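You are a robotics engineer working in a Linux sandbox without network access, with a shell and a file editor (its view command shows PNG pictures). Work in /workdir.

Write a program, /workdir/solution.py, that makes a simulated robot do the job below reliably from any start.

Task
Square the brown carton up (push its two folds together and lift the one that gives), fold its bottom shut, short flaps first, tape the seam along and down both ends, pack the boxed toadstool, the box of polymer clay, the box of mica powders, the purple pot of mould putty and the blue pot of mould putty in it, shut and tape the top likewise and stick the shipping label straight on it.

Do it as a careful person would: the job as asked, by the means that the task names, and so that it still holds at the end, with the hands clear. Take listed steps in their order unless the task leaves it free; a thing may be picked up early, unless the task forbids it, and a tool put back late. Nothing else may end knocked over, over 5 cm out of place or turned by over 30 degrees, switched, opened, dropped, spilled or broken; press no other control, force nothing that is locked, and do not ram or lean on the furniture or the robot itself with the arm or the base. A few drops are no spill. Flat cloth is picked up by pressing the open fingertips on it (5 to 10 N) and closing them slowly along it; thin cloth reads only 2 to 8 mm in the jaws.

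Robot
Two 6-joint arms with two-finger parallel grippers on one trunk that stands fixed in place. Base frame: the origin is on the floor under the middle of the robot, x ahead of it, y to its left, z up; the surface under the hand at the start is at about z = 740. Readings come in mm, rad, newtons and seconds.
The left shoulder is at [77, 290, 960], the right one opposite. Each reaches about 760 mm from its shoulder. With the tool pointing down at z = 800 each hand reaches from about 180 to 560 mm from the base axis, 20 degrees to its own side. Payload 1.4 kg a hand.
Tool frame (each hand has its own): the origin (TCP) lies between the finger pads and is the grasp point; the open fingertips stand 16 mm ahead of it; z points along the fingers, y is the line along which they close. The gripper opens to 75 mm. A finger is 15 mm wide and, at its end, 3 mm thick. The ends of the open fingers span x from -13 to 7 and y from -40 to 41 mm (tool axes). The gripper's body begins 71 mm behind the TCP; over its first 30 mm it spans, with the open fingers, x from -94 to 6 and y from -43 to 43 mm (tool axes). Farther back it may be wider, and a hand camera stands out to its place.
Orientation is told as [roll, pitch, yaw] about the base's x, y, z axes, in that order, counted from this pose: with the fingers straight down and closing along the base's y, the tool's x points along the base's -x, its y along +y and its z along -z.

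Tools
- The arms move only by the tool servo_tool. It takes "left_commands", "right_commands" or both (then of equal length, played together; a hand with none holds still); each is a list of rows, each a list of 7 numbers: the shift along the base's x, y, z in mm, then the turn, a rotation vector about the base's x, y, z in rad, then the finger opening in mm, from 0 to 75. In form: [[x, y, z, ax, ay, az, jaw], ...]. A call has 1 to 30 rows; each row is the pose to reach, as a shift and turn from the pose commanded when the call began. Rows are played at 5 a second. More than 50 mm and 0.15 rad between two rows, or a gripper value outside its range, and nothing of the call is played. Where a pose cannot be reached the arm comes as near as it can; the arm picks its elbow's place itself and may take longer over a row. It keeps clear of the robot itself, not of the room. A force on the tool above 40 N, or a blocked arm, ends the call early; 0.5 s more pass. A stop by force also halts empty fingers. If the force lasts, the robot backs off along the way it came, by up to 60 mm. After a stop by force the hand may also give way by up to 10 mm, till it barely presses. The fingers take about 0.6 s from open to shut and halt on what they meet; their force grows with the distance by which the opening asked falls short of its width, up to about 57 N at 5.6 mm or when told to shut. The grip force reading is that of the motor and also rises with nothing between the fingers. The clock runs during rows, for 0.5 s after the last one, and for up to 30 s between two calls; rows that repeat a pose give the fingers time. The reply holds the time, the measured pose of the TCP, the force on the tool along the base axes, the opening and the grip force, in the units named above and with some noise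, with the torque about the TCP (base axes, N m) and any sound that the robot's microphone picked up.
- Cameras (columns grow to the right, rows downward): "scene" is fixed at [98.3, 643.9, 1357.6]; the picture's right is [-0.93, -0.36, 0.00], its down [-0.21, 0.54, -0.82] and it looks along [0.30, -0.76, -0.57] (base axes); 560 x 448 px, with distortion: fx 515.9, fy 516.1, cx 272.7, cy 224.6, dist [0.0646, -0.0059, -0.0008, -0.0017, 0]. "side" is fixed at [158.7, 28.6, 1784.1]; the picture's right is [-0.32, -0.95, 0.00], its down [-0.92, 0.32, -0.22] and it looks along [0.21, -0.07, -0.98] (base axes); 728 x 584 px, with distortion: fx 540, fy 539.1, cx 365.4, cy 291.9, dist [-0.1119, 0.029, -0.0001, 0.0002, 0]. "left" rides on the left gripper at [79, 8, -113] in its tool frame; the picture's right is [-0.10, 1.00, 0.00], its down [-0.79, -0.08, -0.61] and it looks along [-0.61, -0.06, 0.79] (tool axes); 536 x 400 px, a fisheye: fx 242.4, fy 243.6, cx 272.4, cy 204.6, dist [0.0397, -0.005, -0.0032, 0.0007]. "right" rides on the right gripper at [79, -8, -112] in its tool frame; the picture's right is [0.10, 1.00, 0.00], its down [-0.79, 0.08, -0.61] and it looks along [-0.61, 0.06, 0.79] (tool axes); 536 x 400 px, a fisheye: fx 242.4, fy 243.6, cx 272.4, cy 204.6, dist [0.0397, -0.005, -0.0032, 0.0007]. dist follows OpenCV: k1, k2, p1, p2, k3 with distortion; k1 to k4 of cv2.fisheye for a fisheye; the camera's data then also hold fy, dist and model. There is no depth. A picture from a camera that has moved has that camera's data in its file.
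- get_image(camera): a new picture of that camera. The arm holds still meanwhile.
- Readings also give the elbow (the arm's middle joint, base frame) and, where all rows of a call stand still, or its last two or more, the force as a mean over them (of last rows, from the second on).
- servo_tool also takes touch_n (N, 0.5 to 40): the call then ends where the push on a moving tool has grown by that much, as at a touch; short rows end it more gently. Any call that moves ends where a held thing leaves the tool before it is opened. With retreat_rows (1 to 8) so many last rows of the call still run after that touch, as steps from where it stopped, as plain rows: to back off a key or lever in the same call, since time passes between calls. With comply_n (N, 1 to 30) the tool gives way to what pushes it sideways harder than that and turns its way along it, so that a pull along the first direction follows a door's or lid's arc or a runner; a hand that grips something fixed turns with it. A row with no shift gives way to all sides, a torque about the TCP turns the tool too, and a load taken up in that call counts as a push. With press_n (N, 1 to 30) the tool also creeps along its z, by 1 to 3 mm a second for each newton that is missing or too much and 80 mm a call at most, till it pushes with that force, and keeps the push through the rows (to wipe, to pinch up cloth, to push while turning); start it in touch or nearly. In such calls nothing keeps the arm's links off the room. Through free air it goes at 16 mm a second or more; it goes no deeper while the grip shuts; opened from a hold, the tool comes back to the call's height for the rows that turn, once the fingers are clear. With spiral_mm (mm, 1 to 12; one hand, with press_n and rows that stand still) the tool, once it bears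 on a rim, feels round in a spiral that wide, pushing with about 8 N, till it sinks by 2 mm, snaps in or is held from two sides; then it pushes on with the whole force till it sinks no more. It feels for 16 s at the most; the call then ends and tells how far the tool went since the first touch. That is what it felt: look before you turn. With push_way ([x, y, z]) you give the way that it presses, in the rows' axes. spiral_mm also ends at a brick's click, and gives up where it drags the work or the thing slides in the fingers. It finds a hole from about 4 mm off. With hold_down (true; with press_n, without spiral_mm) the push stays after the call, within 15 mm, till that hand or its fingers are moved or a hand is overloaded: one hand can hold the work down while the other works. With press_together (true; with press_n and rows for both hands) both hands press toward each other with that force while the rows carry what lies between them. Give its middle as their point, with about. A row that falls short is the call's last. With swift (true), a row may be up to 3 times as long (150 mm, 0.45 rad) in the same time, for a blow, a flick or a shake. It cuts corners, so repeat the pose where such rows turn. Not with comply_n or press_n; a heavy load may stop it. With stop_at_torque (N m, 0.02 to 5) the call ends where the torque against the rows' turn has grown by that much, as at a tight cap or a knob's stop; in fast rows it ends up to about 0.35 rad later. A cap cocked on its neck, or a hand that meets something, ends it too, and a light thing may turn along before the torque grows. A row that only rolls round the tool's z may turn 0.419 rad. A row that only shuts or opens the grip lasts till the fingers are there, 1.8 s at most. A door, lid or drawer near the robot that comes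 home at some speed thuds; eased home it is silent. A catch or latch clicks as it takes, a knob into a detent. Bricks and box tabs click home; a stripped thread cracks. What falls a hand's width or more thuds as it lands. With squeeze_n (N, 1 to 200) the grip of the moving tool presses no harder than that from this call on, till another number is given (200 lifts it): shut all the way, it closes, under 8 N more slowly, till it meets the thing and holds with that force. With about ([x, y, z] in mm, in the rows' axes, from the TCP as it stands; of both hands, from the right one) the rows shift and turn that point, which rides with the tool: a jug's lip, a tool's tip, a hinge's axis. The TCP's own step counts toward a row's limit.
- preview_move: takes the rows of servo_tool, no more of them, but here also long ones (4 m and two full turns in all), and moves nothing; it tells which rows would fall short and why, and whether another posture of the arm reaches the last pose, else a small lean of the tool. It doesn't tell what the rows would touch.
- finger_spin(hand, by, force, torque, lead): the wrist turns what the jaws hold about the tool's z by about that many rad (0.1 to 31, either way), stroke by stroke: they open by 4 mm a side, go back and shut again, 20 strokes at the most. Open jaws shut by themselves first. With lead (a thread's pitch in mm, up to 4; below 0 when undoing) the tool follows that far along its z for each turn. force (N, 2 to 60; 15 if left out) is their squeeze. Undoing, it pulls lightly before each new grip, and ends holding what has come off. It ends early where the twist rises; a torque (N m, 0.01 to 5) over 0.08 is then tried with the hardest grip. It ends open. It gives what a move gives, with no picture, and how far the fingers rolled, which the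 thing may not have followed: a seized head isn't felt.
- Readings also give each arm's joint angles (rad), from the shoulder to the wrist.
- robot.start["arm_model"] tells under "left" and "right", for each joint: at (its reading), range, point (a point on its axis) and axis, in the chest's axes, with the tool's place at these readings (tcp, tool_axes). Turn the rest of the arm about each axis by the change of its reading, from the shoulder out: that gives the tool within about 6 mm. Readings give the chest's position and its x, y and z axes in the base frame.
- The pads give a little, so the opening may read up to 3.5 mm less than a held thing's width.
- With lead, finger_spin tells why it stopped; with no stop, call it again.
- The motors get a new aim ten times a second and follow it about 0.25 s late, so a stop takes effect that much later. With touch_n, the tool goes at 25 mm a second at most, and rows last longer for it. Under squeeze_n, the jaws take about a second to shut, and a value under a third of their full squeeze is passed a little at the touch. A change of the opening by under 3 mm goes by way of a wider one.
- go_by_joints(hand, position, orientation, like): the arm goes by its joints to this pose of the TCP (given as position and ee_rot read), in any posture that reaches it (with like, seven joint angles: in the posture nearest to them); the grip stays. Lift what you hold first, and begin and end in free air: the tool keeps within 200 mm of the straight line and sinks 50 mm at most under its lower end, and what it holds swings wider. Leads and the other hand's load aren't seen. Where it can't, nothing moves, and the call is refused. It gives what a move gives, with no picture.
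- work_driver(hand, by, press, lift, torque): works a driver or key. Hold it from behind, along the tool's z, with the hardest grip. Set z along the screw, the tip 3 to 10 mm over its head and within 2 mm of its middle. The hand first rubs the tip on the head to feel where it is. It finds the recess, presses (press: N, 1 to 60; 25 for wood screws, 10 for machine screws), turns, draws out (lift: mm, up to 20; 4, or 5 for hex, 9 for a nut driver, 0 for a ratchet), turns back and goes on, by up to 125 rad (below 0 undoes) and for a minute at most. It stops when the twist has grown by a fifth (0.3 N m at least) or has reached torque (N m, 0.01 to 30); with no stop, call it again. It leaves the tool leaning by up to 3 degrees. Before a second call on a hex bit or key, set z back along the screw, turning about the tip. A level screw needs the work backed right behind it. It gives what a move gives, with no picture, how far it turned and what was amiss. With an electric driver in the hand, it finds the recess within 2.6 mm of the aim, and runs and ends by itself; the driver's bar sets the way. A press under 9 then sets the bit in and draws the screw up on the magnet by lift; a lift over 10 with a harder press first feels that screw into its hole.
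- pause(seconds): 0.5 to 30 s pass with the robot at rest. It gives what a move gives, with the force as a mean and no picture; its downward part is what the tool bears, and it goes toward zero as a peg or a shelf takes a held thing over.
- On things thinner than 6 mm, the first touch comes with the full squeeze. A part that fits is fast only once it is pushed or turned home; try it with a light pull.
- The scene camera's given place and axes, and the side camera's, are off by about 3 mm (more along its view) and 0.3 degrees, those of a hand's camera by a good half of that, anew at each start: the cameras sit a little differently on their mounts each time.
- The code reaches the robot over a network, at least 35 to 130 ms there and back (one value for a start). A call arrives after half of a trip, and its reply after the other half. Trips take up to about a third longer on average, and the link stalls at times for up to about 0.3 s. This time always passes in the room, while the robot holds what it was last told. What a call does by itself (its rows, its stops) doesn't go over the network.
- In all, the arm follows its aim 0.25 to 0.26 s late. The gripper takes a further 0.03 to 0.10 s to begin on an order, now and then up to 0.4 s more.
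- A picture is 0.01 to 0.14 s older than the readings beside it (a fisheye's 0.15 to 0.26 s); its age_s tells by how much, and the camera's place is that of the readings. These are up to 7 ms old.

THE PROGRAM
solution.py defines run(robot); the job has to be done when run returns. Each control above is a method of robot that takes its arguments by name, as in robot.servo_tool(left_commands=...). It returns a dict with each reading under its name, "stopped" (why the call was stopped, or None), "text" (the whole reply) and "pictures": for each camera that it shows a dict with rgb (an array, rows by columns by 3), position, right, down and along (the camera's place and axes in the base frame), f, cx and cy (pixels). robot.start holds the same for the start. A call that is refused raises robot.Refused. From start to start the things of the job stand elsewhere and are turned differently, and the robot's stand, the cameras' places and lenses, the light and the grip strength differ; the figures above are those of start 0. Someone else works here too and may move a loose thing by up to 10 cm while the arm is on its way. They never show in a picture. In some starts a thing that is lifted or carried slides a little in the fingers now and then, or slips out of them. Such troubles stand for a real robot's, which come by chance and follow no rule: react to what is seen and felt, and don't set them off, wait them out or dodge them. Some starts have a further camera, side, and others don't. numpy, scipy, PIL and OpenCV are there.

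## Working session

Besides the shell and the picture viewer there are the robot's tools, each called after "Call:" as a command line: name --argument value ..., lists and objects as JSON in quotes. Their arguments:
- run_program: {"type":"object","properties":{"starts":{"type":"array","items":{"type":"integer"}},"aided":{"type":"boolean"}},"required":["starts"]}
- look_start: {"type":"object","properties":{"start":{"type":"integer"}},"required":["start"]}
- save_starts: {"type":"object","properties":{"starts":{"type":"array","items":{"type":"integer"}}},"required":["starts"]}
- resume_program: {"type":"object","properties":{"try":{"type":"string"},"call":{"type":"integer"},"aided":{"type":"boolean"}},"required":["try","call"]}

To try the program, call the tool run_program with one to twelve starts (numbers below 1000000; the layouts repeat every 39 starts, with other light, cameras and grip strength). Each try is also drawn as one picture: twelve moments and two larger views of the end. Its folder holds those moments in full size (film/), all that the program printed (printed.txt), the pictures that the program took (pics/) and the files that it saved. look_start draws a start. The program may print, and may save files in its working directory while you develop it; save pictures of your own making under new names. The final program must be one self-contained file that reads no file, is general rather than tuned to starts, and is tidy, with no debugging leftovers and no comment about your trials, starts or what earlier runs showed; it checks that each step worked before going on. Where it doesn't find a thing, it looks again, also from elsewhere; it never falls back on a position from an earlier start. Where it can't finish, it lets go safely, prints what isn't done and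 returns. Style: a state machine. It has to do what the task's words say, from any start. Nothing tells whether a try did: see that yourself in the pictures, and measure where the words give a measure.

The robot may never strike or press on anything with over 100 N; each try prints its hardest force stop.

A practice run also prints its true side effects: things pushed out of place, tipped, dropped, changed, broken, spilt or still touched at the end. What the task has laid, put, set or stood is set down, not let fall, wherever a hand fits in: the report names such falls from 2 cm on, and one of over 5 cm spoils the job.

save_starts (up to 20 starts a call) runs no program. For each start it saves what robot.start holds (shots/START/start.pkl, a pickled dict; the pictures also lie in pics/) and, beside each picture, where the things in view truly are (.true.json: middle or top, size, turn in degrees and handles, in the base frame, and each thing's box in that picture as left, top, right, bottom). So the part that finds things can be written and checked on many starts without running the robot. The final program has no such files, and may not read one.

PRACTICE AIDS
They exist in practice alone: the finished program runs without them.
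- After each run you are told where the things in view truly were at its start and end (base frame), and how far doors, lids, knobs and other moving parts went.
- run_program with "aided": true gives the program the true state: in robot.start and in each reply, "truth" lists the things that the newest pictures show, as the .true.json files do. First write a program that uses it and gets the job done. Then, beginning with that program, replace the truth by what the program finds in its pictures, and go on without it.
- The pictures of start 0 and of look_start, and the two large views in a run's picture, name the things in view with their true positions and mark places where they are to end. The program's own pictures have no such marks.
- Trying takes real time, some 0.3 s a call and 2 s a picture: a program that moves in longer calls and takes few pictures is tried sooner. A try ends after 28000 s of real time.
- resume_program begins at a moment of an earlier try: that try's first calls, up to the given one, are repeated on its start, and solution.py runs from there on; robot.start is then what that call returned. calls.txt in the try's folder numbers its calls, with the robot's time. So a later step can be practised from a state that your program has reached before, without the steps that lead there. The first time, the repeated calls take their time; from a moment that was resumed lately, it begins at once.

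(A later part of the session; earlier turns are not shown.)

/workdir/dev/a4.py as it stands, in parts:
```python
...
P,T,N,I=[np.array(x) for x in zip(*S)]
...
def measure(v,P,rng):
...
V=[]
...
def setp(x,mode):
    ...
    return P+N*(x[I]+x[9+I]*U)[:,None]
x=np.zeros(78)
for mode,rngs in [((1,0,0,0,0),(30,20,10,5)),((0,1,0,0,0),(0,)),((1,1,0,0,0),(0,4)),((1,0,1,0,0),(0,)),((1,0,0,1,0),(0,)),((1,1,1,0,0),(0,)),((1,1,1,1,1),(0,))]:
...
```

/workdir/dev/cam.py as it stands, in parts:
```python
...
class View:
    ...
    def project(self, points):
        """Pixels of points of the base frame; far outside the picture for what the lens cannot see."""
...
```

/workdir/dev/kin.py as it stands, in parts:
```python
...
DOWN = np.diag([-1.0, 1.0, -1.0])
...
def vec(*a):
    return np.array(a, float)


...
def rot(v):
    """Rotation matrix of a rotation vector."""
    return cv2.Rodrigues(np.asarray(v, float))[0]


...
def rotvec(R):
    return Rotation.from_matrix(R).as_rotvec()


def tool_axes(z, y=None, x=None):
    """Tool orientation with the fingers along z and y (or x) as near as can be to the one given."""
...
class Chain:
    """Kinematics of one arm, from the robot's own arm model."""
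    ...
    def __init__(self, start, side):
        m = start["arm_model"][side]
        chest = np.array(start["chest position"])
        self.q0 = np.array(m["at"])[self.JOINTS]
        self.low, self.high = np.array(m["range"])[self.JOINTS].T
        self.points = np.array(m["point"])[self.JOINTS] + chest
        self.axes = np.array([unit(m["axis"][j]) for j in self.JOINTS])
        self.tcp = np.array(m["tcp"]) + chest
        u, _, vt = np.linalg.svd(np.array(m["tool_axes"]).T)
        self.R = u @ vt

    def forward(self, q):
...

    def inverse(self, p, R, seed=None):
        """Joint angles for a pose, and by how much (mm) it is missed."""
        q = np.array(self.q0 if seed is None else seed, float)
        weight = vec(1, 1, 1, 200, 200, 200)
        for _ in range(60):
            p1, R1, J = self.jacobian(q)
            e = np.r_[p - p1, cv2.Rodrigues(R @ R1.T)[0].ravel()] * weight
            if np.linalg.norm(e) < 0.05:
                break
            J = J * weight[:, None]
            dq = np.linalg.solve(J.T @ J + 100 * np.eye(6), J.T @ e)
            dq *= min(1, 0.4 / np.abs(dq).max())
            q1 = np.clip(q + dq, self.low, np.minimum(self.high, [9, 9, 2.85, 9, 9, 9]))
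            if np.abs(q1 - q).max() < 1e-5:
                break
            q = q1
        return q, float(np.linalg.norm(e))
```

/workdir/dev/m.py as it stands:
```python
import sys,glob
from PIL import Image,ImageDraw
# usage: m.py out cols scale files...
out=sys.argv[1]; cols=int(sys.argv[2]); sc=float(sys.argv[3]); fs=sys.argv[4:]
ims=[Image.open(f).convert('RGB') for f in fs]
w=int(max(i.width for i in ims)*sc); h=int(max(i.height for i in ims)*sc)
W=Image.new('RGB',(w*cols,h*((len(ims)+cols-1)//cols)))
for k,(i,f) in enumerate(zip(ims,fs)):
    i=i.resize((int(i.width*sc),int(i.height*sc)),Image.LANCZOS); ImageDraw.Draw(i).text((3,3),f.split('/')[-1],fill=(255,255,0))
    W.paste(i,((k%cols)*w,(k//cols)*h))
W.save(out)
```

```bash
cd /workdir; python3 - <<'E'
s=open('dev/a4.py').read()
s=s[:s.index('x=np.zeros(78)')]+'''
def lin(x,mode,M):
    PP=setp(x,mode); rs=[];Js=[]
    for v,(ok,u,n) in zip(V+[side,scene],M):
        p=PP[ok]; u0=v.project(p); n=n[ok]
        g=np.stack([((v.project(p+.1*a)-u0)*n).sum(1)*10 for a in np.eye(3)],1)
        J=np.zeros((len(p),78)); k=np.arange(len(p)); gn=(g*N[ok]).sum(1)
        J[k,I[ok]]=gn; J[k,9+I[ok]]=gn*U[ok]
        if hasattr(v,'arm'):
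            Jq=np.stack([-(g*np.cross(v.ax[j],p-v.pts[j])).sum(1) for j in range(6)],1)/1000
            Jr=np.stack([-(g*np.cross(v.Rt[:,j],p-v.p)).sum(1) for j in range(3)],1)/1000
            J[:,18+30*v.arm:48+30*v.arm]=np.c_[Jq*mode[0],Jr*mode[1],-g@v.Rt*mode[1],Jq*v.g*mode[2],Jq*np.tanh(v.g/.05)*mode[3],Jq*np.tanh(v.e/.003)*mode[4]]
        rs.append(((u0-u[ok])*n).sum(1)); Js.append(J)
    return rs,np.vstack(Js)
sig=np.r_[[2]*6,[6]*3,[1]*6,[.5]*3,np.tile(np.r_[[20]*6,[3]*3,[1.5]*3,[2,2,2,8,8,8],[4]*12],2)]
x=np.zeros(78)
for mode,rngs in [((1,0,0,0,0),(25,20,15,10,7,5,4)),((1,1,0,0,0),(4,4)),((1,1,1,0,0),(4,4)),((1,1,0,1,0),(4,4)),((1,1,1,1,0),(4,4)),((1,1,1,1,1),(4,4))]:
  for rng in rngs:
    PP=setp(x,mode); M=[measure(v,PP,rng) for v in V+[side,scene]]
    for it in range(6):
        rs,J=lin(x,mode,M); r=np.concatenate(rs); w=.3/(1+(r/(rng/6))**2)
        x=x-np.linalg.solve(J.T@(J*w[:,None])+np.diag(sig**-2.),J.T@(w*r)+x/sig**2)
  print(mode,len(r),'mad %.3f'%np.median(abs(r)),x[:9]); 
  for a in (0,1): print('  ',*[x[18+a*30+6*i:24+a*30+6*i] for i in range(5) if mode[i]])
print(np.array([np.median(abs(r)) for r in rs if len(r)]))
ims=[]
for k in [0,1,2,3,32,33,34,35,36]:
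    v=V[k]; im=v.rgb.copy(); ok,u,n=M[k]
    for p in v.project(PP): cv2.circle(im,(int(p[0]+.5),int(p[1]+.5)),0,(255,0,255))
    for p in u[ok]: cv2.circle(im,(int(p[0]+.5),int(p[1]+.5)),1,(255,255,0))
    ims.append(im)
Image.fromarray(np.vstack([np.hstack(ims[i:i+3]) for i in range(0,9,3)])).save('pics/a.png')
'''
open('dev/a5.py','w').write(s)
E
time python3 dev/a5.py 003_start11;  python3 dev/a5.py 003_start1
```

```text
table 322.0 -596.0 284.0 998.0
(1, 0, 0, 0, 0) 3309 mad 0.894 [ 0.   2.8 -2.5  2.6  2.3  3.3 -5.2 -5.  -3.4]
   [25.1 34.8 26.  -6.4 53.8 11.3]
   [11.8 -3.5 -5.  -4.9 36.   5.2]
(1, 1, 0, 0, 0) 3333 mad 0.502 [ 0.   1.3 -1.9  1.1  2.8  4.5 -6.1 -5.3 -5.3]
   [24.4 33.9 24.2 -7.8 53.8 12. ] [-0.1  1.4 -0.3  0.6  0.1  0.4]
   [  8.8   8.8  -5.  -12.1  36.8   2.1] [-1.2 -1.9 -0.7  1.3  1.4 -6.6]
(1, 1, 1, 0, 0) 3340 mad 0.480 [ 0.  -0.3 -1.  -0.5  2.3  4.2 -7.  -5.  -4.3]
   [24.4 24.1 22.3 -7.3 51.  11.6] [ 0.   1.2 -0.3  0.6  0.2  0.2] [ 0.   1.2  1.1 -1.9  6.4  0. ]
   [  9.2  -5.9   3.2 -15.4  36.8   2.2] [-1.9 -0.9 -0.6  0.5  1.1 -5.2] [ 0.   0.8  0.3  3.2  2.6 -0. ]
(1, 1, 0, 1, 0) 3329 mad 0.500 [ 0.   1.2 -2.   1.   2.7  4.4 -6.1 -5.3 -5.1]
   [11.2 33.4 22.7 -5.5 45.5  9.1] [-0.1  1.  -0.2  0.6  0.1  0.3] [ 0.   1.3  0.9 -0.2  5.4  0. ]
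   [  8.7   8.7  -5.5 -13.3  36.6   1.9] [-1.2 -2.5 -0.7  1.4  1.5 -6.4] [ 0.   0.3 -0.2  2.2  0.7 -0. ]
(1, 1, 1, 1, 0) 3349 mad 0.456 [ 0.  -0.4 -1.1 -0.5  2.1  4.2 -7.  -4.8 -4.2]
   [14.3 20.5 21.7 -1.4 42.5  8.3] [-0.1  0.5 -0.3  0.4  0.2  0.1] [ 0.   1.9  1.1 -0.9  3.9  0. ] [ 0.   0.8  0.9 -0.   4.2  0. ]
   [  9.1  -8.1   4.7 -17.8  36.7   1.6] [-2.4 -1.4 -0.5  0.4  1.  -4.7] [ 0.   0.9  0.2  3.9 -4.3 -0. ] [ 0.  -0.3  0.2  2.3  2.  -0. ]
(1, 1, 1, 1, 1) 3338 mad 0.363 [ 0.   0.2 -1.2  0.2  2.4  4.  -6.9 -4.9 -4.8]
   [17.8 20.  22.1 -2.9 46.7  9.1] [ 0.2  0.8 -0.3  0.4  0.2  0.1] [ 0.   1.4  1.1 -0.8  5.1  0. ] [ 0.   0.8  0.9 -0.1  4.1  0. ] [-0.8  0.5  0.5  0.3 -0.7  1.1]
   [  8.5  -5.4  -1.8 -14.7  36.4   0.6] [-1.1 -2.3 -0.7  1.1  1.5 -4.7] [ 0.   0.7  0.7  3.5 -4.3  0. ] [ 0.  -0.2 -0.1  2.4  1.5  0. ] [-3.6 -1.  -0.5 -0.2 -1.9 -1. ]
[2.3 1.9 1.9 2.4 1.9 2.9 1.1 3.2 1.4 1.6 1.6 0.9 0.7 0.8 1.5 1.3 0.9 2.2 1.2 1.9 2.6 0.4 1.2 0.1 0.3 0.5 0.3 0.5 0.2 0.2 0.2 0.4 0.1 0.3 1.  0.4 0.3 0.2 0.3 0.4 1.8 0.4 0.4 0.4 0.4 0.8 0.7 0.2 0.3
 0.2 0.3 0.2 0.6 1.1]
table 316.0 -498.0 382.0 998.0
(1, 0, 0, 0, 0) 8462 mad 0.858 [-1.3  5.2 -4.7  3.7  1.7  4.   4.5 -6.  -3.3]
   [ -1.4  -8.2  -3.1 -23.9  -5.9   9. ]
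   [-17.4  14.8 -25.5  -0.5 -29.3 -29.3]
(1, 1, 0, 0, 0) 8482 mad 0.553 [-1.2  4.8 -3.8  2.5  2.6  4.   3.5 -8.6 -3.4]
   [  5.4   6.6  -9.6 -30.4   4.3  10.6] [ 3.9 -5.2 -0.5  2.6  1.2 -7. ]
   [-16.1  16.3 -13.8 -11.7 -27.9 -26.4] [ 0.8 -5.8 -1.4  0.9  1.2 -3.5]
(1, 1, 1, 0, 0) 8446 mad 0.485 [ 2.1  0.6 -0.4 -1.7  2.4  4.3  0.5 -7.  -2.7]
   [  5.8 -31.9  17.9 -39.8   2.8  10.8] [ 4.6 -3.6 -0.9  1.3  1.5 -4.1] [ 0.   2.  -0.   5.7  5.1 -0. ]
   [-17.2 -15.8   8.8 -20.5 -29.4 -28.2] [-0.4 -2.6 -1.  -0.9  0.6 -2.7] [ 0.   1.6  0.8  1.4  0.4 -0. ]
(1, 1, 0, 1, 0) 8454 mad 0.562 [-1.   4.8 -3.7  2.5  2.9  4.   3.4 -8.6 -3.4]
   [  5.3   5.3  -9.  -29.8   4.3  10.6] [ 3.7 -5.  -0.6  2.6  1.2 -6.9] [ 0.   0.2 -0.4 -0.   0.  -0.1]
   [-16.7  14.8 -13.6 -10.7 -28.5 -27. ] [ 0.9 -6.3 -1.5  1.   1.2 -3.1] [ 0.   0.6 -0.5  0.6  0.8 -0. ]
(1, 1, 1, 1, 0) 8434 mad 0.481 [ 2.4  0.3 -0.2 -1.9  2.5  4.6  0.3 -6.8 -2.7]
   [  6.1 -32.9  20.2 -40.1   2.3  11. ] [ 4.4 -3.1 -0.8  1.   1.4 -3.8] [ 0.   2.  -0.4  6.7  0.5 -0. ] [ 0.  -1.3  0.8  0.4  1.9 -0. ]
   [-17.6 -17.2  10.4 -21.4 -29.5 -28.7] [-0.5 -3.5 -1.  -0.8  0.7 -2.3] [ 0.   1.7  0.5  1.9 -8.4  0. ] [ 0.  -0.7  0.4  1.9  2.4  0. ]
(1, 1, 1, 1, 1) 8436 mad 0.378 [ 1.6  1.5 -1.1 -0.9  2.5  5.4  1.1 -5.6 -2.6]
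   [  5.4 -27.9  17.9 -42.    0.4  10.2] [ 3.7 -2.8 -0.3  1.2  0.6 -3.6] [ 0.   1.9 -1.   7.3  0.9 -0. ] [ 0.  -1.1  0.7  2.7  1.4 -0. ] [-2.7 -0.5 -0.2  0.2 -1.3 -1.4]
   [-19.5 -14.    5.2 -17.3 -31.1 -29.7] [ 0.8 -3.3 -1.2 -1.1  1.2 -2. ] [ 0.   1.6  0.5  2.3 -8.1 -0. ] [ 0.  -0.6  0.2  1.1  2.6 -0. ] [-3.4 -0.8 -0.3 -0.7 -1.1 -0.1]
[0.3 0.2 0.4 0.3 0.4 0.2 0.2 0.6 0.3 0.2 0.4 0.4 0.2 0.1 0.3 0.2 0.4 0.3 1.  0.3 0.2 0.3 0.3 0.3 0.2 0.2 0.3 0.4 0.4 0.4 0.3 0.6 0.2 0.2 0.3 0.8 0.6 0.5 0.5 0.3 0.3 0.6 0.7 0.4 0.6 0.3 0.5 0.4 0.2
 0.3 0.3 1.  1.  0.4 0.2 0.7 0.3 0.4 0.1 0.3 0.3 0.2 0.4 0.7 1.1 1.2]
real	0m11.837s
user	0m15.826s
sys	0m0.428s
```

View /workdir/pics/a.png

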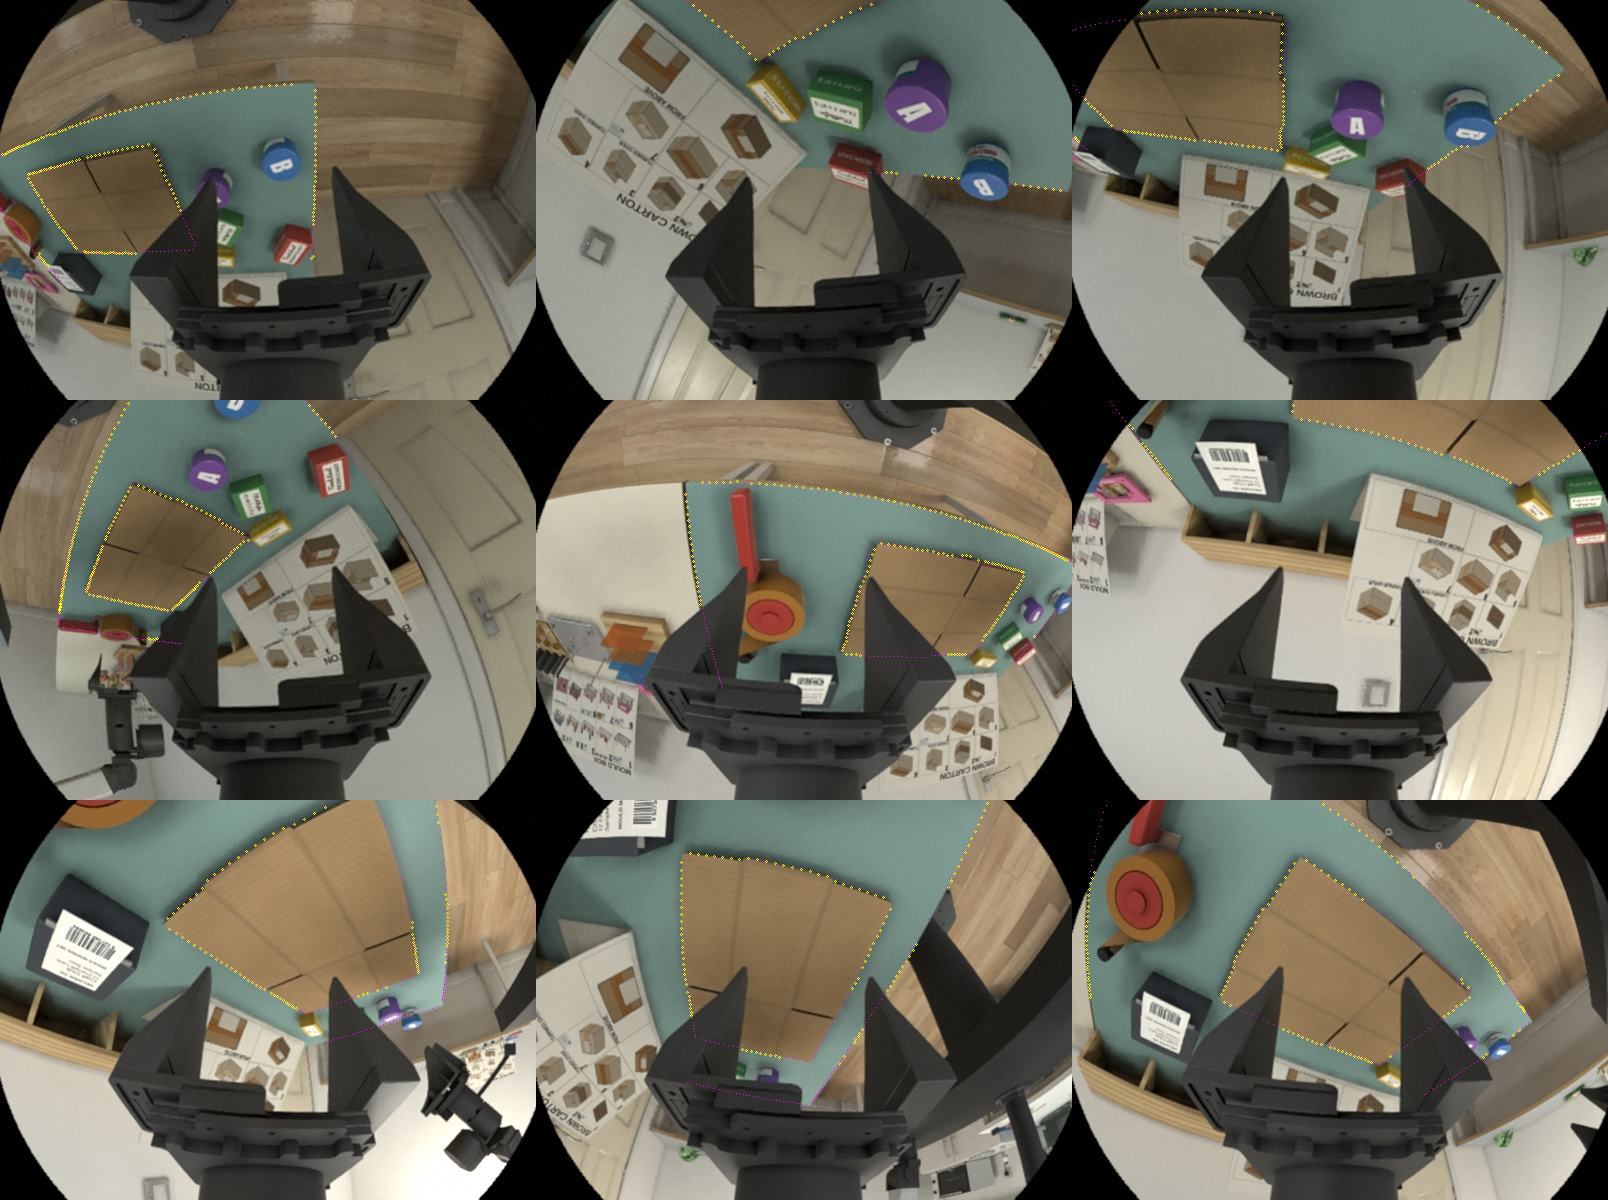

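```bash
cd /workdir; cat > dev/rig.py <<'E'


class Trouble(Exception):
    """A step did not work out."""


class Arm:
    """One arm: its model, its calibration, and the pose it was last sent to."""
    FRICTION = vec(4, 10, 9, 7, 8, 7) / 1000
    STIFFNESS = vec(80, 80, 80, 10, 10, 10)
    FLEX = vec(0, 1.4, 0.9, 3, 3, 0) / 1000
    PLAY = vec(2.5, 0.6, 0.3, 0.3, 1.3, 1) / 1000

    def __init__(self, start, side):
        self.side = side
        self.sign = 1 if side == "left" else -1
        self.chain = Chain(start, side)
        self.base = self.chain.points[0]
        self.offset = np.zeros(6)
        self.way = np.zeros(6)
        self.trim = np.zeros(6)
        self.load = None
        self.read(start)
        self.sent = self.read_pose
        self.jaw = self.width
        self.aim_q = self.true_angles()
        self.p, self.R = self.pose()

    def read(self, reply):
        s = self.side
        self.q = np.array(reply[s + "_joint angles"])[Chain.JOINTS]
        self.read_pose = (np.array(reply[s + "_position"]),
                          Rotation.from_euler("xyz", reply[s + "_ee_rot"]).as_matrix() @ DOWN)
        self.force = np.array(reply[s + "_contact_force"])
        self.width = reply[s + "_grip_width"]

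    def weights(self, q):
        """Joint torques (N m) from the arm's own weight and from what it carries."""
        p, R, o, axes = self.chain.forward(q)
        own, carried = np.zeros(6), np.zeros(6)
        for last, mass, at in ((1, 1.3, (o[1] + o[2]) / 2), (2, 1.0, (o[2] + o[3]) / 2), (3, 0.45, (o[3] + o[4]) / 2),
                               (4, 0.4, o[5]), (5, 0.6, p + R @ vec(-44, 0, -100))):
            own[:last + 1] += (np.cross(at - o, -0.0098 * mass * Z) * axes).sum(1)[:last + 1]
        if self.load is not None:
            mass, at = self.load
            carried = (np.cross(p + R @ at - o, -0.0098 * mass * Z) * axes).sum(1)
        return own, carried

    def true_angles(self):
        return self.q + self.offset + self.FLEX * sum(self.weights(self.q)) - self.PLAY * self.way

    def pose(self):
        return self.chain.forward(self.true_angles())[:2]

    def solve(self, p, R, seed=None):
        """True joint angles for a pose, their least distance from a joint's limit, and the miss in mm."""
        q, miss = self.chain.inverse(p, R, self.aim_q if seed is None else seed, self.offset)
        return q, min((q - self.offset - self.chain.low).min(), (self.chain.high - q + self.offset).min()), miss

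    def command(self, p, R):
        """The pose to send so that the tool truly comes to p, R."""
        q, _, miss = self.solve(p, R)
        if miss > 3: print('MISS', self.side, p.round(), round(miss), q.round(2))
        self.way = np.clip(self.way + (q - self.aim_q) / 0.004, -1, 1)
        self.aim_q = q
        own, carried = self.weights(q)
        q = (q - self.offset - self.FLEX * (own + carried) + (self.FRICTION + self.PLAY) * self.way
             - carried / self.STIFFNESS + self.trim)
        return self.chain.forward(np.clip(q, self.chain.low - 0.02, self.chain.high + 0.02))[:2]


class Rig:
    """Both arms, moved together through waypoints."""

    def __init__(self, robot):
        self.robot = robot
        self.left, self.right = self.arms = [Arm(robot.start, s) for s in ("left", "right")]

    def take(self, reply):
        for arm in self.arms:
            arm.read(reply)
        return reply

    def move(self, paths, speed=120, spin=0.5, **options):
        """paths maps an arm to its waypoints (p, R, jaw); None keeps a value. Arms pass their waypoints in step."""
        rows = {arm: [] for arm in paths}
        last = {arm: (arm.p, arm.R, arm.jaw) for arm in paths}
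        for i in range(max(map(len, paths.values()))):
            legs, count = {}, 1
            for arm, path in paths.items():
                goal = (tuple(path[min(i, len(path) - 1)]) + (None, None))[:3]
                goal = [old if new is None else new for old, new in zip(last[arm], goal)]
                legs[arm] = last[arm], goal[0] - last[arm][0], rotvec(goal[1] @ last[arm][1].T), goal[2] - last[arm][2]
                count = max(count, math.ceil(5 * max(np.linalg.norm(legs[arm][1]) / speed, np.linalg.norm(legs[arm][2]) / spin)))
                last[arm] = goal
            for arm, ((p, R, jaw), shift, twist, opening) in legs.items():
                for t in np.arange(1, count + 1) / count:
                    rows[arm].append(arm.command(p + t * shift, rot(t * twist) @ R) + (jaw + t * opening,))
        for arm in paths:
            arm.p, arm.R, arm.jaw = last[arm]
        return self.play(rows, **options)

    def play(self, rows, **options):
        arms = list(rows)
        queue = list(zip(*rows.values()))
        while queue:
            batch, before = [], [arm.sent for arm in arms]
            while queue and len(batch) < 30:
                row = queue[0]
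                steps = [(p - p0, rotvec(R @ R0.T)) for (p, R, _), (p0, R0) in zip(row, before)]
                if any(np.linalg.norm(d) > 48 or np.linalg.norm(w) > 0.13 for d, w in steps):
                    queue.insert(0, [(p0 + d / 2, rot(w / 2) @ R0, r[2]) for (d, w), (p0, R0), r in zip(steps, before, row)])
                    continue
                if any(np.linalg.norm(rotvec(r[1] @ arm.sent[1].T)) > 1.5 for r, arm in zip(row, arms)):
                    break
                batch.append(queue.pop(0))
                before = [r[:2] for r in row]
            commands = {arm.side + "_commands": [[*map(float, row[k][0] - arm.sent[0]), *map(float, rotvec(row[k][1] @ arm.sent[1].T)),
                                                  float(np.clip(row[k][2], 0, 75))] for row in batch] for k, arm in enumerate(arms)}
            reply = self.take(self.robot.servo_tool(**commands, **options))
            for arm, pose in zip(arms, before):
                arm.sent = pose
            extra = [l for l in reply['text'].split('\n') if not l.startswith(('time', 'left_', 'right_', 'chest', 'left joints', 'right joints'))]
            if extra or reply["stopped"]: print('NOTE', reply['time'], reply["stopped"], extra)
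            if reply["stopped"]:
                for arm in arms:
                    arm.sent = arm.read_pose
                    arm.aim_q = arm.true_angles()
                    arm.p, arm.R = arm.pose()
                break
        return reply
E
python3 - <<'E'
s=open('/workdir/dev/kin.py').read()
s=s.replace('''        self.low, self.high = np.array(m["range"])[self.JOINTS].T
''','''        low, high = np.array(m["range"])[self.JOINTS].T
        self.low, self.high = low + vec(0.06, 0.06, 0.33, 0.06, 0.06, 0.06), high - 0.06
''').replace("def inverse(self, p, R, seed=None):","def inverse(self, p, R, seed=None, offset=0.0):").replace("self.low, np.minimum(self.high, [9, 9, 2.85, 9, 9, 9]))","self.low + offset, self.high + offset)")
open('/workdir/dev/kin.py','w').write(s)
E
cat > dev/dbg.py <<'E'

import pickle
np.set_printoptions(precision=1,suppress=True,linewidth=200)
CAL1={'left':vec(4,-20,10,-35,0,10)/1000,'right':vec(-18,-8,0,-17,-30,-29)/1000}
class Dbg:
    def __init__(s,rig):
        s.rig=rig; s.robot=rig.robot; s.T={}; s.n=0; s.upd(s.robot.start)
    def upd(s,r):
        seen={}
        for t in r.get('truth',[]):
            n=t['name'].replace('brown carton ','')
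            if n in seen and 'pot' in n: n+='2'
            seen[n]=t
        s.T.update(seen); return seen
    def snap(s,tag,cams=('side','scene')):
        seen={}
        for c in cams:
            r=s.robot.get_image(camera=c); seen.update(s.upd(r))
            cv2.imwrite(f's{s.n:02d}_{tag}_{c}.png',r['pictures'][c]['rgb'][...,::-1])
        s.n+=1
        c=seen.get('brown carton')
        print(tag,' '.join('%s=%d'%(''.join(w[0] for w in n.split()),t['now']) for n,t in sorted(seen.items()) if 'now' in t), (np.int_(c['centre']).tolist(),c['yaw'],c['tilt']) if c else '', *['%s d%s F%s w%.0f'%(a.side[0],a.pose()[0]-a.p,a.force.round(),a.width) for a in s.rig.arms])
        return seen
E
cat > dev/e3.py <<'E'
def run(robot):
    rig=Rig(robot); L,R=rig.arms; D=Dbg(rig)
    for a in rig.arms: a.offset=CAL1[a.side]; a.aim_q=a.true_angles(); a.p,a.R=a.pose()
    x=500; yl=140
    RL=tool_axes(vec(0,-.5,-.85),x=-X); RR=tool_axes(vec(0,.6,-.8),x=-X)
    rig.move({L:[(vec(x,yl+14,860),RL,0),(vec(x,yl+14,760),)],R:[(vec(x,yl-380,860),RR,0),(vec(x,yl-380,760),)]})
    D.snap('above',())
    rig.move({L:[(vec(x,yl+14,753),)],R:[(vec(x,yl-380,752),)]},speed=30)
    D.snap('down',('side','scene','left','right'))
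    rig.move({L:[(vec(x,yl+4,753),)],R:[(vec(x,yl-360,752),)]},speed=30)
    D.snap('push')
    def arc(a): return (vec(x,yl-210-150*math.cos(math.radians(a))-8*min(1,a/40),752+150*math.sin(math.radians(a))-min(a,60)/4),)
    rig.move({R:[arc(a) for a in range(3,31,3)]},speed=40)
    D.snap('a30')
    rig.move({R:[arc(a) for a in range(35,91,5)],L:[(vec(x,yl+12,754),)]},speed=60)
    D.snap('a90')
    rig.move({R:[(R.p-Y*60,)]},speed=60)
    D.snap('rel')
    robot.pause(seconds=10)
    D.snap('rel10')
E
cat > mk.sh <<'E'
cd /workdir; cat dev/kin.py dev/cam.py dev/rig.py dev/dbg.py "$@" > solution.py; python3 -c "import solution"
E
sh mk.sh dev/e3.py
```

```text
(no output)
```

Call:
run_program --starts '[1]' --aided true

```text
start 1: the program ran to its end; ended at 28 s after 21 calls; force stops 0; side effects: pk carton right is still touched; pk carton left is still touched; picture: runs/004_start1/film.png
truly, at the start (base frame, mm): brown carton middle [505.0, 35.0, 742.0], turned -90.0 degrees; boxed toadstool middle [611.0, 346.0, 761.0], turned 155.0 degrees; brown carton inside top [460.0, 35.0, 818.0], turned -90.0 degrees; box of polymer clay middle [553.0, 222.0, 757.0], turned -32.0 degrees; box of mica powders middle [638.0, 186.0, 756.0], turned -100.0 degrees; pot of mould putty middle [460.0, 227.0, 761.0], turned 107.0 degrees; pot of mould putty middle [417.0, 336.0, 761.0], turned 16.0 degrees; shipping label middle [675.0, -285.0, 815.0], turned -90.0 degrees; brown carton left bottom flap middle [420.0, 65.0, 748.0], turned to 0.0 degrees (shut 90.0, open 0.0); red tape gun middle [469.0, -378.0, 769.0], turned 6.0 degrees; brown carton front bottom flap middle [416.0, 35.0, 742.0], turned to 0.0 degrees (shut 90.0, open 0.0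); brown carton left wall middle [505.0, 65.0, 748.0], turned to 2.0 degrees (shut 90.0, open 0.0); brown carton left top flap middle [590.0, 65.0, 748.0], turned to 0.0 degrees (shut 90.0, open 0.0); brown carton right bottom flap middle [420.0, -145.0, 744.0], turned to -0.0 degrees (shut 90.0, open 0.0); brown carton front top flap middle [594.0, 35.0, 742.0], turned to 0.0 degrees (shut 90.0, open 0.0); brown carton back bottom flap middle [416.0, -115.0, 751.0], turned to 0.0 degrees (shut 90.0, open 0.0)
truly, at the end (base frame, mm): brown carton middle [505.0, 79.0, 780.0], turned -89.0 degrees; boxed toadstool middle [611.0, 346.0, 761.0], turned 155.0 degrees; brown carton inside top [460.0, 106.0, 851.0], turned -89.0 degrees; box of polymer clay middle [554.0, 234.0, 757.0], turned -34.0 degrees; box of mica powders middle [647.0, 219.0, 756.0], turned -108.0 degrees; pot of mould putty middle [460.0, 227.0, 761.0], turned 107.0 degrees; pot of mould putty middle [417.0, 336.0, 761.0], turned 16.0 degrees; shipping label middle [675.0, -285.0, 815.0], turned -90.0 degrees; brown carton left wall middle [505.0, 109.0, 775.0], turned to 2.2 degrees (shut 90.0, open 0.0); brown carton right wall middle [508.0, -88.0, 848.0], turned to 2.2 degrees (shut 90.0, open 0.0); brown carton left bottom flap middle [420.0, 108.0, 775.0], turned to 0.0 degrees (shut 90.0, open 0.0); brown carton back wall middle [507.0, -57.0, 843.0], turned to 177.8 degrees (shut 90.0, open 0.0); brown carton right bottom flap middle [423.0, -89.0, 848.0], turned to -0.0 degrees (shut 90.0, open 0.0); brown carton left top flap middle [590.0, 111.0, 775.0], turned to 0.0 degrees (shut 90.0, open 0.0); brown carton right top flap middle [593.0, -87.0, 848.0], turned to -0.0 degrees (shut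 90.0, open 0.0); brown carton front bottom flap middle [417.0, 78.0, 780.0], turned to -0.0 degrees (shut 90.0, open 0.0)
truly, parts that move: brown carton left bottom flap turns from 90 (shut) to 0 (open) degrees: 0 at the start, 0 to 0 on the way, 0 at the end; brown carton front bottom flap turns from 90 (shut) to 0 (open) degrees: 0 at the start, 0 to 0 on the way, -0 at the end; brown carton left wall turns from 90 (shut) to 0 (open) degrees: 2 at the start, 2 to 2.2 on the way, 2.2 at the end; brown carton left top flap turns from 90 (shut) to 0 (open) degrees: 0 at the start, 0 to 0 on the way, 0 at the end; brown carton right bottom flap turns from 90 (shut) to 0 (open) degrees: -0 at the start, -0 to -0 on the way, -0 at the end; brown carton front top flap turns from 90 (shut) to 0 (open) degrees: 0 at the start, 0 to 0 on the way, 0 at the end; brown carton back bottom flap turns from 90 (shut) to 0 (open) degrees: 0 at the start, 0 to 0 on the way, 0 at the end; brown carton back wall turns from 90 (shut) to 0 (open) degrees: 178 at the start, 177.8 to 178 on the way, 177.8 at the end
above   l d[0.5 0.8 0.5] F[ 5. -1.  0.] w0 r d[1.8 0.3 0.7] F[-4. -0.  2.] w0
down bbf=0 btf=0 bw=178 fbf=0 lbf=0 ltf=0 lw=2 rbf=0 rw=2 ([505, 35, 742], -90.0, 0) l d[-2.3  1.2 -1.4] F[-5. -0.  3.] w0 r d[1.1 0.4 5.6] F[-5. -0.  5.] w0
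push bbf=0 bw=178 fbf=0 lbf=0 ltf=0 lw=2 rbf=0 rw=2 ([505, 39, 742], -90.0, 0) l d[-1.2  6.3 -1.1] F[-8.  2.  2.] w0 r d[ 1.8 -8.2 -0.6] F[ 5. -3. -1.] w0
a30 bbf=0 bw=178 fbf=0 lbf=0 ltf=0 lw=2 rbf=0 rw=2 ([504, 41, 760], -90.0, 10) l d[-1.1  6.5 -1.3] F[-7.  3.  2.] w0 r d[  1.7 -15.7  -6.1] F[-1. -5. -2.] w0
a90 bw=177 fbf=0 lbf=0 ltf=0 lw=2 rbf=0 rtf=0 rw=2 ([511, 79, 779], -86.0, 21) l d[ 0.2 27.8 -1.5] F[1. 7. 4.] w0 r d[ 23.9 -84.   -5.5] F[ -6. -21.   5.] w0
rel bw=177 fbf=0 lbf=0 ltf=0 lw=2 rbf=0 rtf=0 rw=2 ([506, 79, 779], -89.0, 21) l d[ 0.2 27.7 -1.5] F[2. 8. 3.] w0 r d[  5.7 -27.3  -6.4] F[ 7. -4.  3.] w0
rel10 bw=177 fbf=0 lbf=0 ltf=0 lw=2 rbf=0 rtf=0 rw=2 ([505, 79, 780], -89.0, 21) l d[ 0.2 27.7 -1.5] F[2. 8. 3.] w0 r d[  5.7 -27.3  -6.4] F[ 7. -4.  3.] w0
```

```bash
cd /workdir; python3 dev/m.py pics/a.png 3 0.9 runs/004_start1/s01_down_{scene,left,right}.png runs/004_start1/s03*scene.png runs/004_start1/s04*.png
```

```text
(no output)
```

View /workdir/pics/a.png

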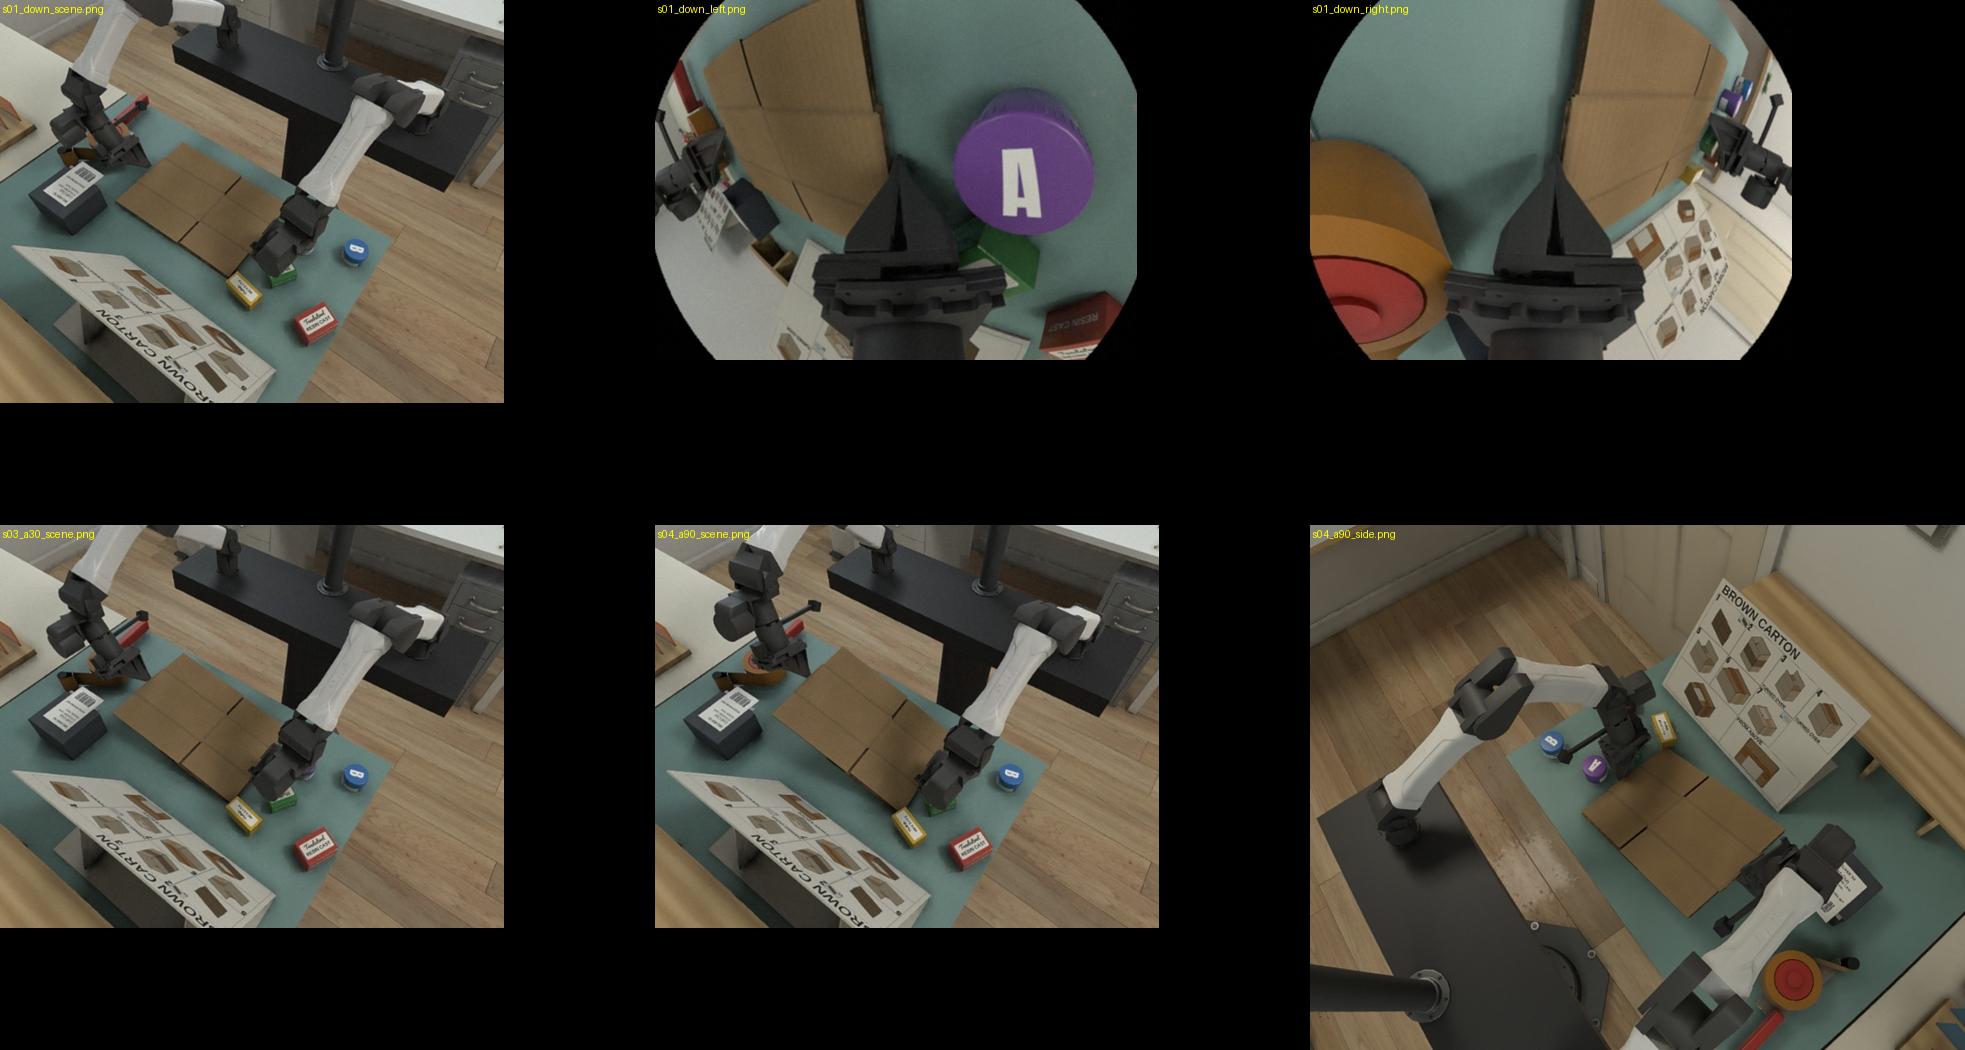

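```bash
cd /workdir; python3 - <<'E'
s=open('dev/rig.py').read()
s=s.replace('''        self.load = None
''','''        self.load = None
        self.point = TIP
        self.push = np.zeros(3)
''').replace('''        return self.chain.forward(self.true_angles())[:2]
''','''        """Where the steered point truly is, and the tool's axes."""
        p, R = self.chain.forward(self.true_angles())[:2]
        return p + R @ self.point, R

    def steer(self, point):
        """Make this point of the tool frame the one that waypoints refer to."""
        self.p, self.point = self.p + self.R @ (point - self.point), point
''').replace("self.chain.inverse(p, R, self.aim_q","self.chain.inverse(p - R @ self.point, R, self.aim_q")
s=s.replace('''def command(self, p, R):
        """The pose to send so that the tool truly comes to p, R."""''','''def command(self, p, R, push):
        """The pose to send so that the tool truly comes to p, R and pushes there with that force."""''')
s=s.replace('''        own, carried = self.weights(q)
        q = (q''','''        own, carried = self.weights(q)
        _, _, o, axes = self.chain.forward(q)
        carried = carried - (np.cross(p - o, push) * axes).sum(1) / 1000
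        q = (q''')
s=s.replace("(arm.p, arm.R, arm.jaw) for arm in paths}","(arm.p, arm.R, arm.jaw, arm.push) for arm in paths}").replace("+ (None, None))[:3]","+ (None,) * 3)[:4]").replace("goal[2] - last[arm][2]\n","goal[2] - last[arm][2], goal[3] - last[arm][3]\n")
s=s.replace("((p, R, jaw), shift, twist, opening)","((p, R, jaw, push), shift, twist, opening, more)").replace("rot(t * twist) @ R) +","rot(t * twist) @ R, push + t * more) +").replace("arm.p, arm.R, arm.jaw = last[arm]","arm.p, arm.R, arm.jaw, arm.push = last[arm]")
s=s.replace("class Trouble","TIP = vec(-3, 0, 16)\n\n\nclass Trouble")
s=s.replace("                    arm.p, arm.R = arm.pose()\n","                    arm.p, arm.R = arm.pose()\n                    arm.push = np.zeros(3)\n")
open('dev/rig.py','w').write(s)
s=open('dev/dbg.py').read()
s=s.replace("'%s=%d'","'%s=%g'")
open('dev/dbg.py','w').write(s)
E
cat > dev/e3.py <<'E'
def run(robot):
    rig=Rig(robot); L,R=rig.arms; D=Dbg(rig)
    for a in rig.arms: a.offset=CAL1[a.side]; a.aim_q=a.true_angles(); a.p,a.R=a.pose()
    x=505; yl=140
    RL=tool_axes(vec(0,-.6,-.8),x=-X); RR=tool_axes(vec(0,.6,-.8),x=-X)
    rig.move({L:[(vec(x,yl+12,860),RL,0),(vec(x,yl+12,750),)],R:[(vec(x,yl-372,860),RR,0),(vec(x,yl-372,750),)]})
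    rig.move({L:[(vec(x,yl+12,739),)],R:[(vec(x,yl-372,739),)]},speed=30)
    D.snap('down',())
    for f in (5,15,20,25,30,35):
        rig.move({L:[(vec(x,yl+3,739),None,None,-Y*f)],R:[(vec(x,yl-363,742+f/2),None,None,Y*f)]},speed=3 if f>5 else 20)
        T=D.snap('push%d'%f,('side',))
        if D.T['left wall']['now']>8: break
    def arc(a): return (vec(x,yl-210-150*math.cos(math.radians(a))-3,742+150*math.sin(math.radians(a))-min(a,60)/4),None,None,Y*2)
    rig.move({R:[arc(30)],L:[(None,None,None,-2*Y)]},speed=40)
    D.snap('a30')
    rig.move({R:[arc(a) for a in range(35,91,5)]},speed=60)
    D.snap('a90')
    rig.move({R:[(R.p-Y*60,None,None,0*Y)],L:[(None,None,None,0*Y)]},speed=60)
    D.snap('rel')
    robot.pause(seconds=10)
    D.snap('rel10')
E
sh mk.sh dev/e3.py
```

```text
(no output)
```

Call:
run_program --starts '[1]' --aided true

```text
start 1: the program ran to its end; ended at 37 s after 26 calls; force stops 0; side effects: none; picture: runs/005_start1/film.png
truly, at the start (base frame, mm): brown carton middle [505.0, 35.0, 742.0], turned -90.0 degrees; boxed toadstool middle [611.0, 346.0, 761.0], turned 155.0 degrees; brown carton inside top [460.0, 35.0, 818.0], turned -90.0 degrees; box of polymer clay middle [553.0, 222.0, 757.0], turned -32.0 degrees; box of mica powders middle [638.0, 186.0, 756.0], turned -100.0 degrees; pot of mould putty middle [460.0, 227.0, 761.0], turned 107.0 degrees; pot of mould putty middle [417.0, 336.0, 761.0], turned 16.0 degrees; shipping label middle [675.0, -285.0, 815.0], turned -90.0 degrees; brown carton left bottom flap middle [420.0, 65.0, 748.0], turned to 0.0 degrees (shut 90.0, open 0.0); red tape gun middle [469.0, -378.0, 769.0], turned 6.0 degrees; brown carton front bottom flap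 middle [416.0, 35.0, 742.0], turned to 0.0 degrees (shut 90.0, open 0.0); brown carton left wall middle [505.0, 65.0, 748.0], turned to 2.0 degrees (shut 90.0, open 0.0); brown carton left top flap middle [590.0, 65.0, 748.0], turned to 0.0 degrees (shut 90.0, open 0.0); brown carton right bottom flap middle [420.0, -145.0, 744.0], turned to -0.0 degrees (shut 90.0, open 0.0); brown carton front top flap middle [594.0, 35.0, 742.0], turned to 0.0 degrees (shut 90.0, open 0.0); brown carton back bottom flap middle [416.0, -115.0, 751.0], turned to 0.0 degrees (shut 90.0, open 0.0)
truly, at the end (base frame, mm): brown carton middle [504.0, 9.0, 742.0], turned -89.0 degrees; boxed toadstool middle [611.0, 346.0, 761.0], turned 155.0 degrees; brown carton inside top [459.0, 8.0, 818.0], turned -89.0 degrees; box of polymer clay middle [553.0, 222.0, 757.0], turned -32.0 degrees; box of mica powders middle [638.0, 186.0, 756.0], turned -100.0 degrees; pot of mould putty middle [460.0, 227.0, 761.0], turned 107.0 degrees; pot of mould putty middle [417.0, 336.0, 761.0], turned 16.0 degrees; shipping label middle [675.0, -285.0, 815.0], turned -90.0 degrees; brown carton left wall middle [503.0, 39.0, 748.0], turned to 2.0 degrees (shut 90.0, open 0.0); brown carton left bottom flap middle [418.0, 37.0, 748.0], turned to 0.0 degrees (shut 90.0, open 0.0); brown carton back wall middle [507.0, -141.0, 751.0], turned to 178.0 degrees (shut 90.0, open 0.0); brown carton left top flap middle [588.0, 41.0, 748.0], turned to 0.0 degrees (shut 90.0, open 0.0); brown carton front bottom flap middle [415.0, 7.0, 742.0], turned to 0.0 degrees (shut 90.0, open 0.0); brown carton back bottom flap middle [419.0, -143.0, 751.0], turned to 0.0 degrees (shut 90.0, open 0.0); brown carton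 front top flap middle [593.0, 11.0, 742.0], turned to 0.0 degrees (shut 90.0, open 0.0); brown carton back top flap middle [596.0, -139.0, 751.0], turned to 0.0 degrees (shut 90.0, open 0.0)
truly, parts that move: brown carton left bottom flap turns from 90 (shut) to 0 (open) degrees: 0 at the start, 0 to 0 on the way, 0 at the end; brown carton front bottom flap turns from 90 (shut) to 0 (open) degrees: 0 at the start, 0 to 0 on the way, 0 at the end; brown carton left wall turns from 90 (shut) to 0 (open) degrees: 2 at the start, 2 to 2 on the way, 2 at the end; brown carton left top flap turns from 90 (shut) to 0 (open) degrees: 0 at the start, 0 to 0 on the way, 0 at the end; brown carton right bottom flap turns from 90 (shut) to 0 (open) degrees: -0 at the start, -0 to -0 on the way, 0 at the end; brown carton front top flap turns from 90 (shut) to 0 (open) degrees: 0 at the start, 0 to 0 on the way, 0 at the end; brown carton back bottom flap turns from 90 (shut) to 0 (open) degrees: 0 at the start, 0 to 0 on the way, 0 at the end; brown carton back wall turns from 90 (shut) to 0 (open) degrees: 178 at the start, 178 to 178 on the way, 178 at the end
down   l d[-3.2  0.8  1.4] F[-4. -0.  4.] w0 r d[0.9 0.9 5.9] F[-4.  1.  5.] w0
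push5 bbf=0 btf=0 bw=178 fbf=0 lbf=0 ltf=0 lw=2 rbf=-0 ([505, 20, 744], -89.0, 1) l d[ -5.1 -18.1   5.1] F[-5.  1.  1.] w0 r d[-4.3 23.   6.1] F[-1.  0.  0.] w0
push15 bbf=0 btf=0 bw=178 fbf=0 lbf=0 ltf=0 lw=2 rbf=0 ([504, 9, 742], -89.0, 0) l d[-16.9 -65.5  27.9] F[-7.  1.  1.] w0 r d[-17.1  68.1  25. ] F[ 4. -1. -2.] w0
push20 bbf=0 btf=0 bw=178 fbf=0 lbf=0 ltf=0 lw=2 rbf=0 ([504, 9, 742], -89.0, 0) l d[-22.  -86.4  38.7] F[-2.  0.  1.] w0 r d[-21.8  89.   37. ] F[-2. -0. -0.] w0
push25 bbf=0 btf=0 bw=178 fbf=0 lbf=0 ltf=0 lw=2 rbf=0 ([504, 9, 742], -89.0, 0) l d[ -30.5 -105.9   50.6] F[-10.  -0.   2.] w0 r d[-27.  108.8  48. ] F[-1. -1. -1.] w0
push30 bbf=0 bw=178 fbf=0 ftf=0 lbf=0 ltf=0 lw=2 rbf=0 ([504, 9, 742], -89.0, 0) l d[ -36.7 -123.7   64.4] F[ 2. -0. -1.] w0 r d[-34.  127.   60.5] F[ 1. -0. -2.] w0
push35 bbf=0 bw=178 fbf=0 ftf=0 lbf=0 ltf=0 lw=2 rbf=0 ([504, 9, 742], -89.0, 0) l d[ -46.2 -140.6   76. ] F[ 5.  1. -2.] w0 r d[-39.3 144.7  73.5] F[ 8. -2. -2.] w0
a30 bbf=0 btf=0 bw=178 fbf=0 lbf=0 ltf=0 lw=2 rbf=0 ([504, 9, 742], -89.0, 0) l d[ -2.7 -15.2   3.7] F[ 1. -0.  1.] w0 r d[-2.5 14.5 -0.2] F[ 1.  1. -2.] w0
a90 bbf=0 btf=0 bw=178 fbf=0 ftf=0 lbf=0 ltf=0 lw=2 ([504, 9, 742], -89.0, 0) l d[ -3.  -14.2   3.3] F[ 2. -1.  0.] w0 r d[-1.9 10.1  4.6] F[-4. -2.  1.] w0
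rel bbf=0 bw=178 fbf=0 ftf=0 lbf=0 ltf=0 lw=2 rbf=0 ([504, 9, 742], -89.0, 0) l d[-4.1 -6.   0.1] F[-2. -1.  1.] w0 r d[-0.4  1.4 -2.3] F[8. 2. 1.] w0
rel10 bbf=0 bw=178 fbf=0 ftf=0 lbf=0 ltf=0 lw=2 rbf=0 ([504, 9, 742], -89.0, 0) l d[-4.1 -6.   0.1] F[-2. -1.  1.] w0 r d[-0.4  1.4 -2.3] F[8. 2. 1.] w0
```

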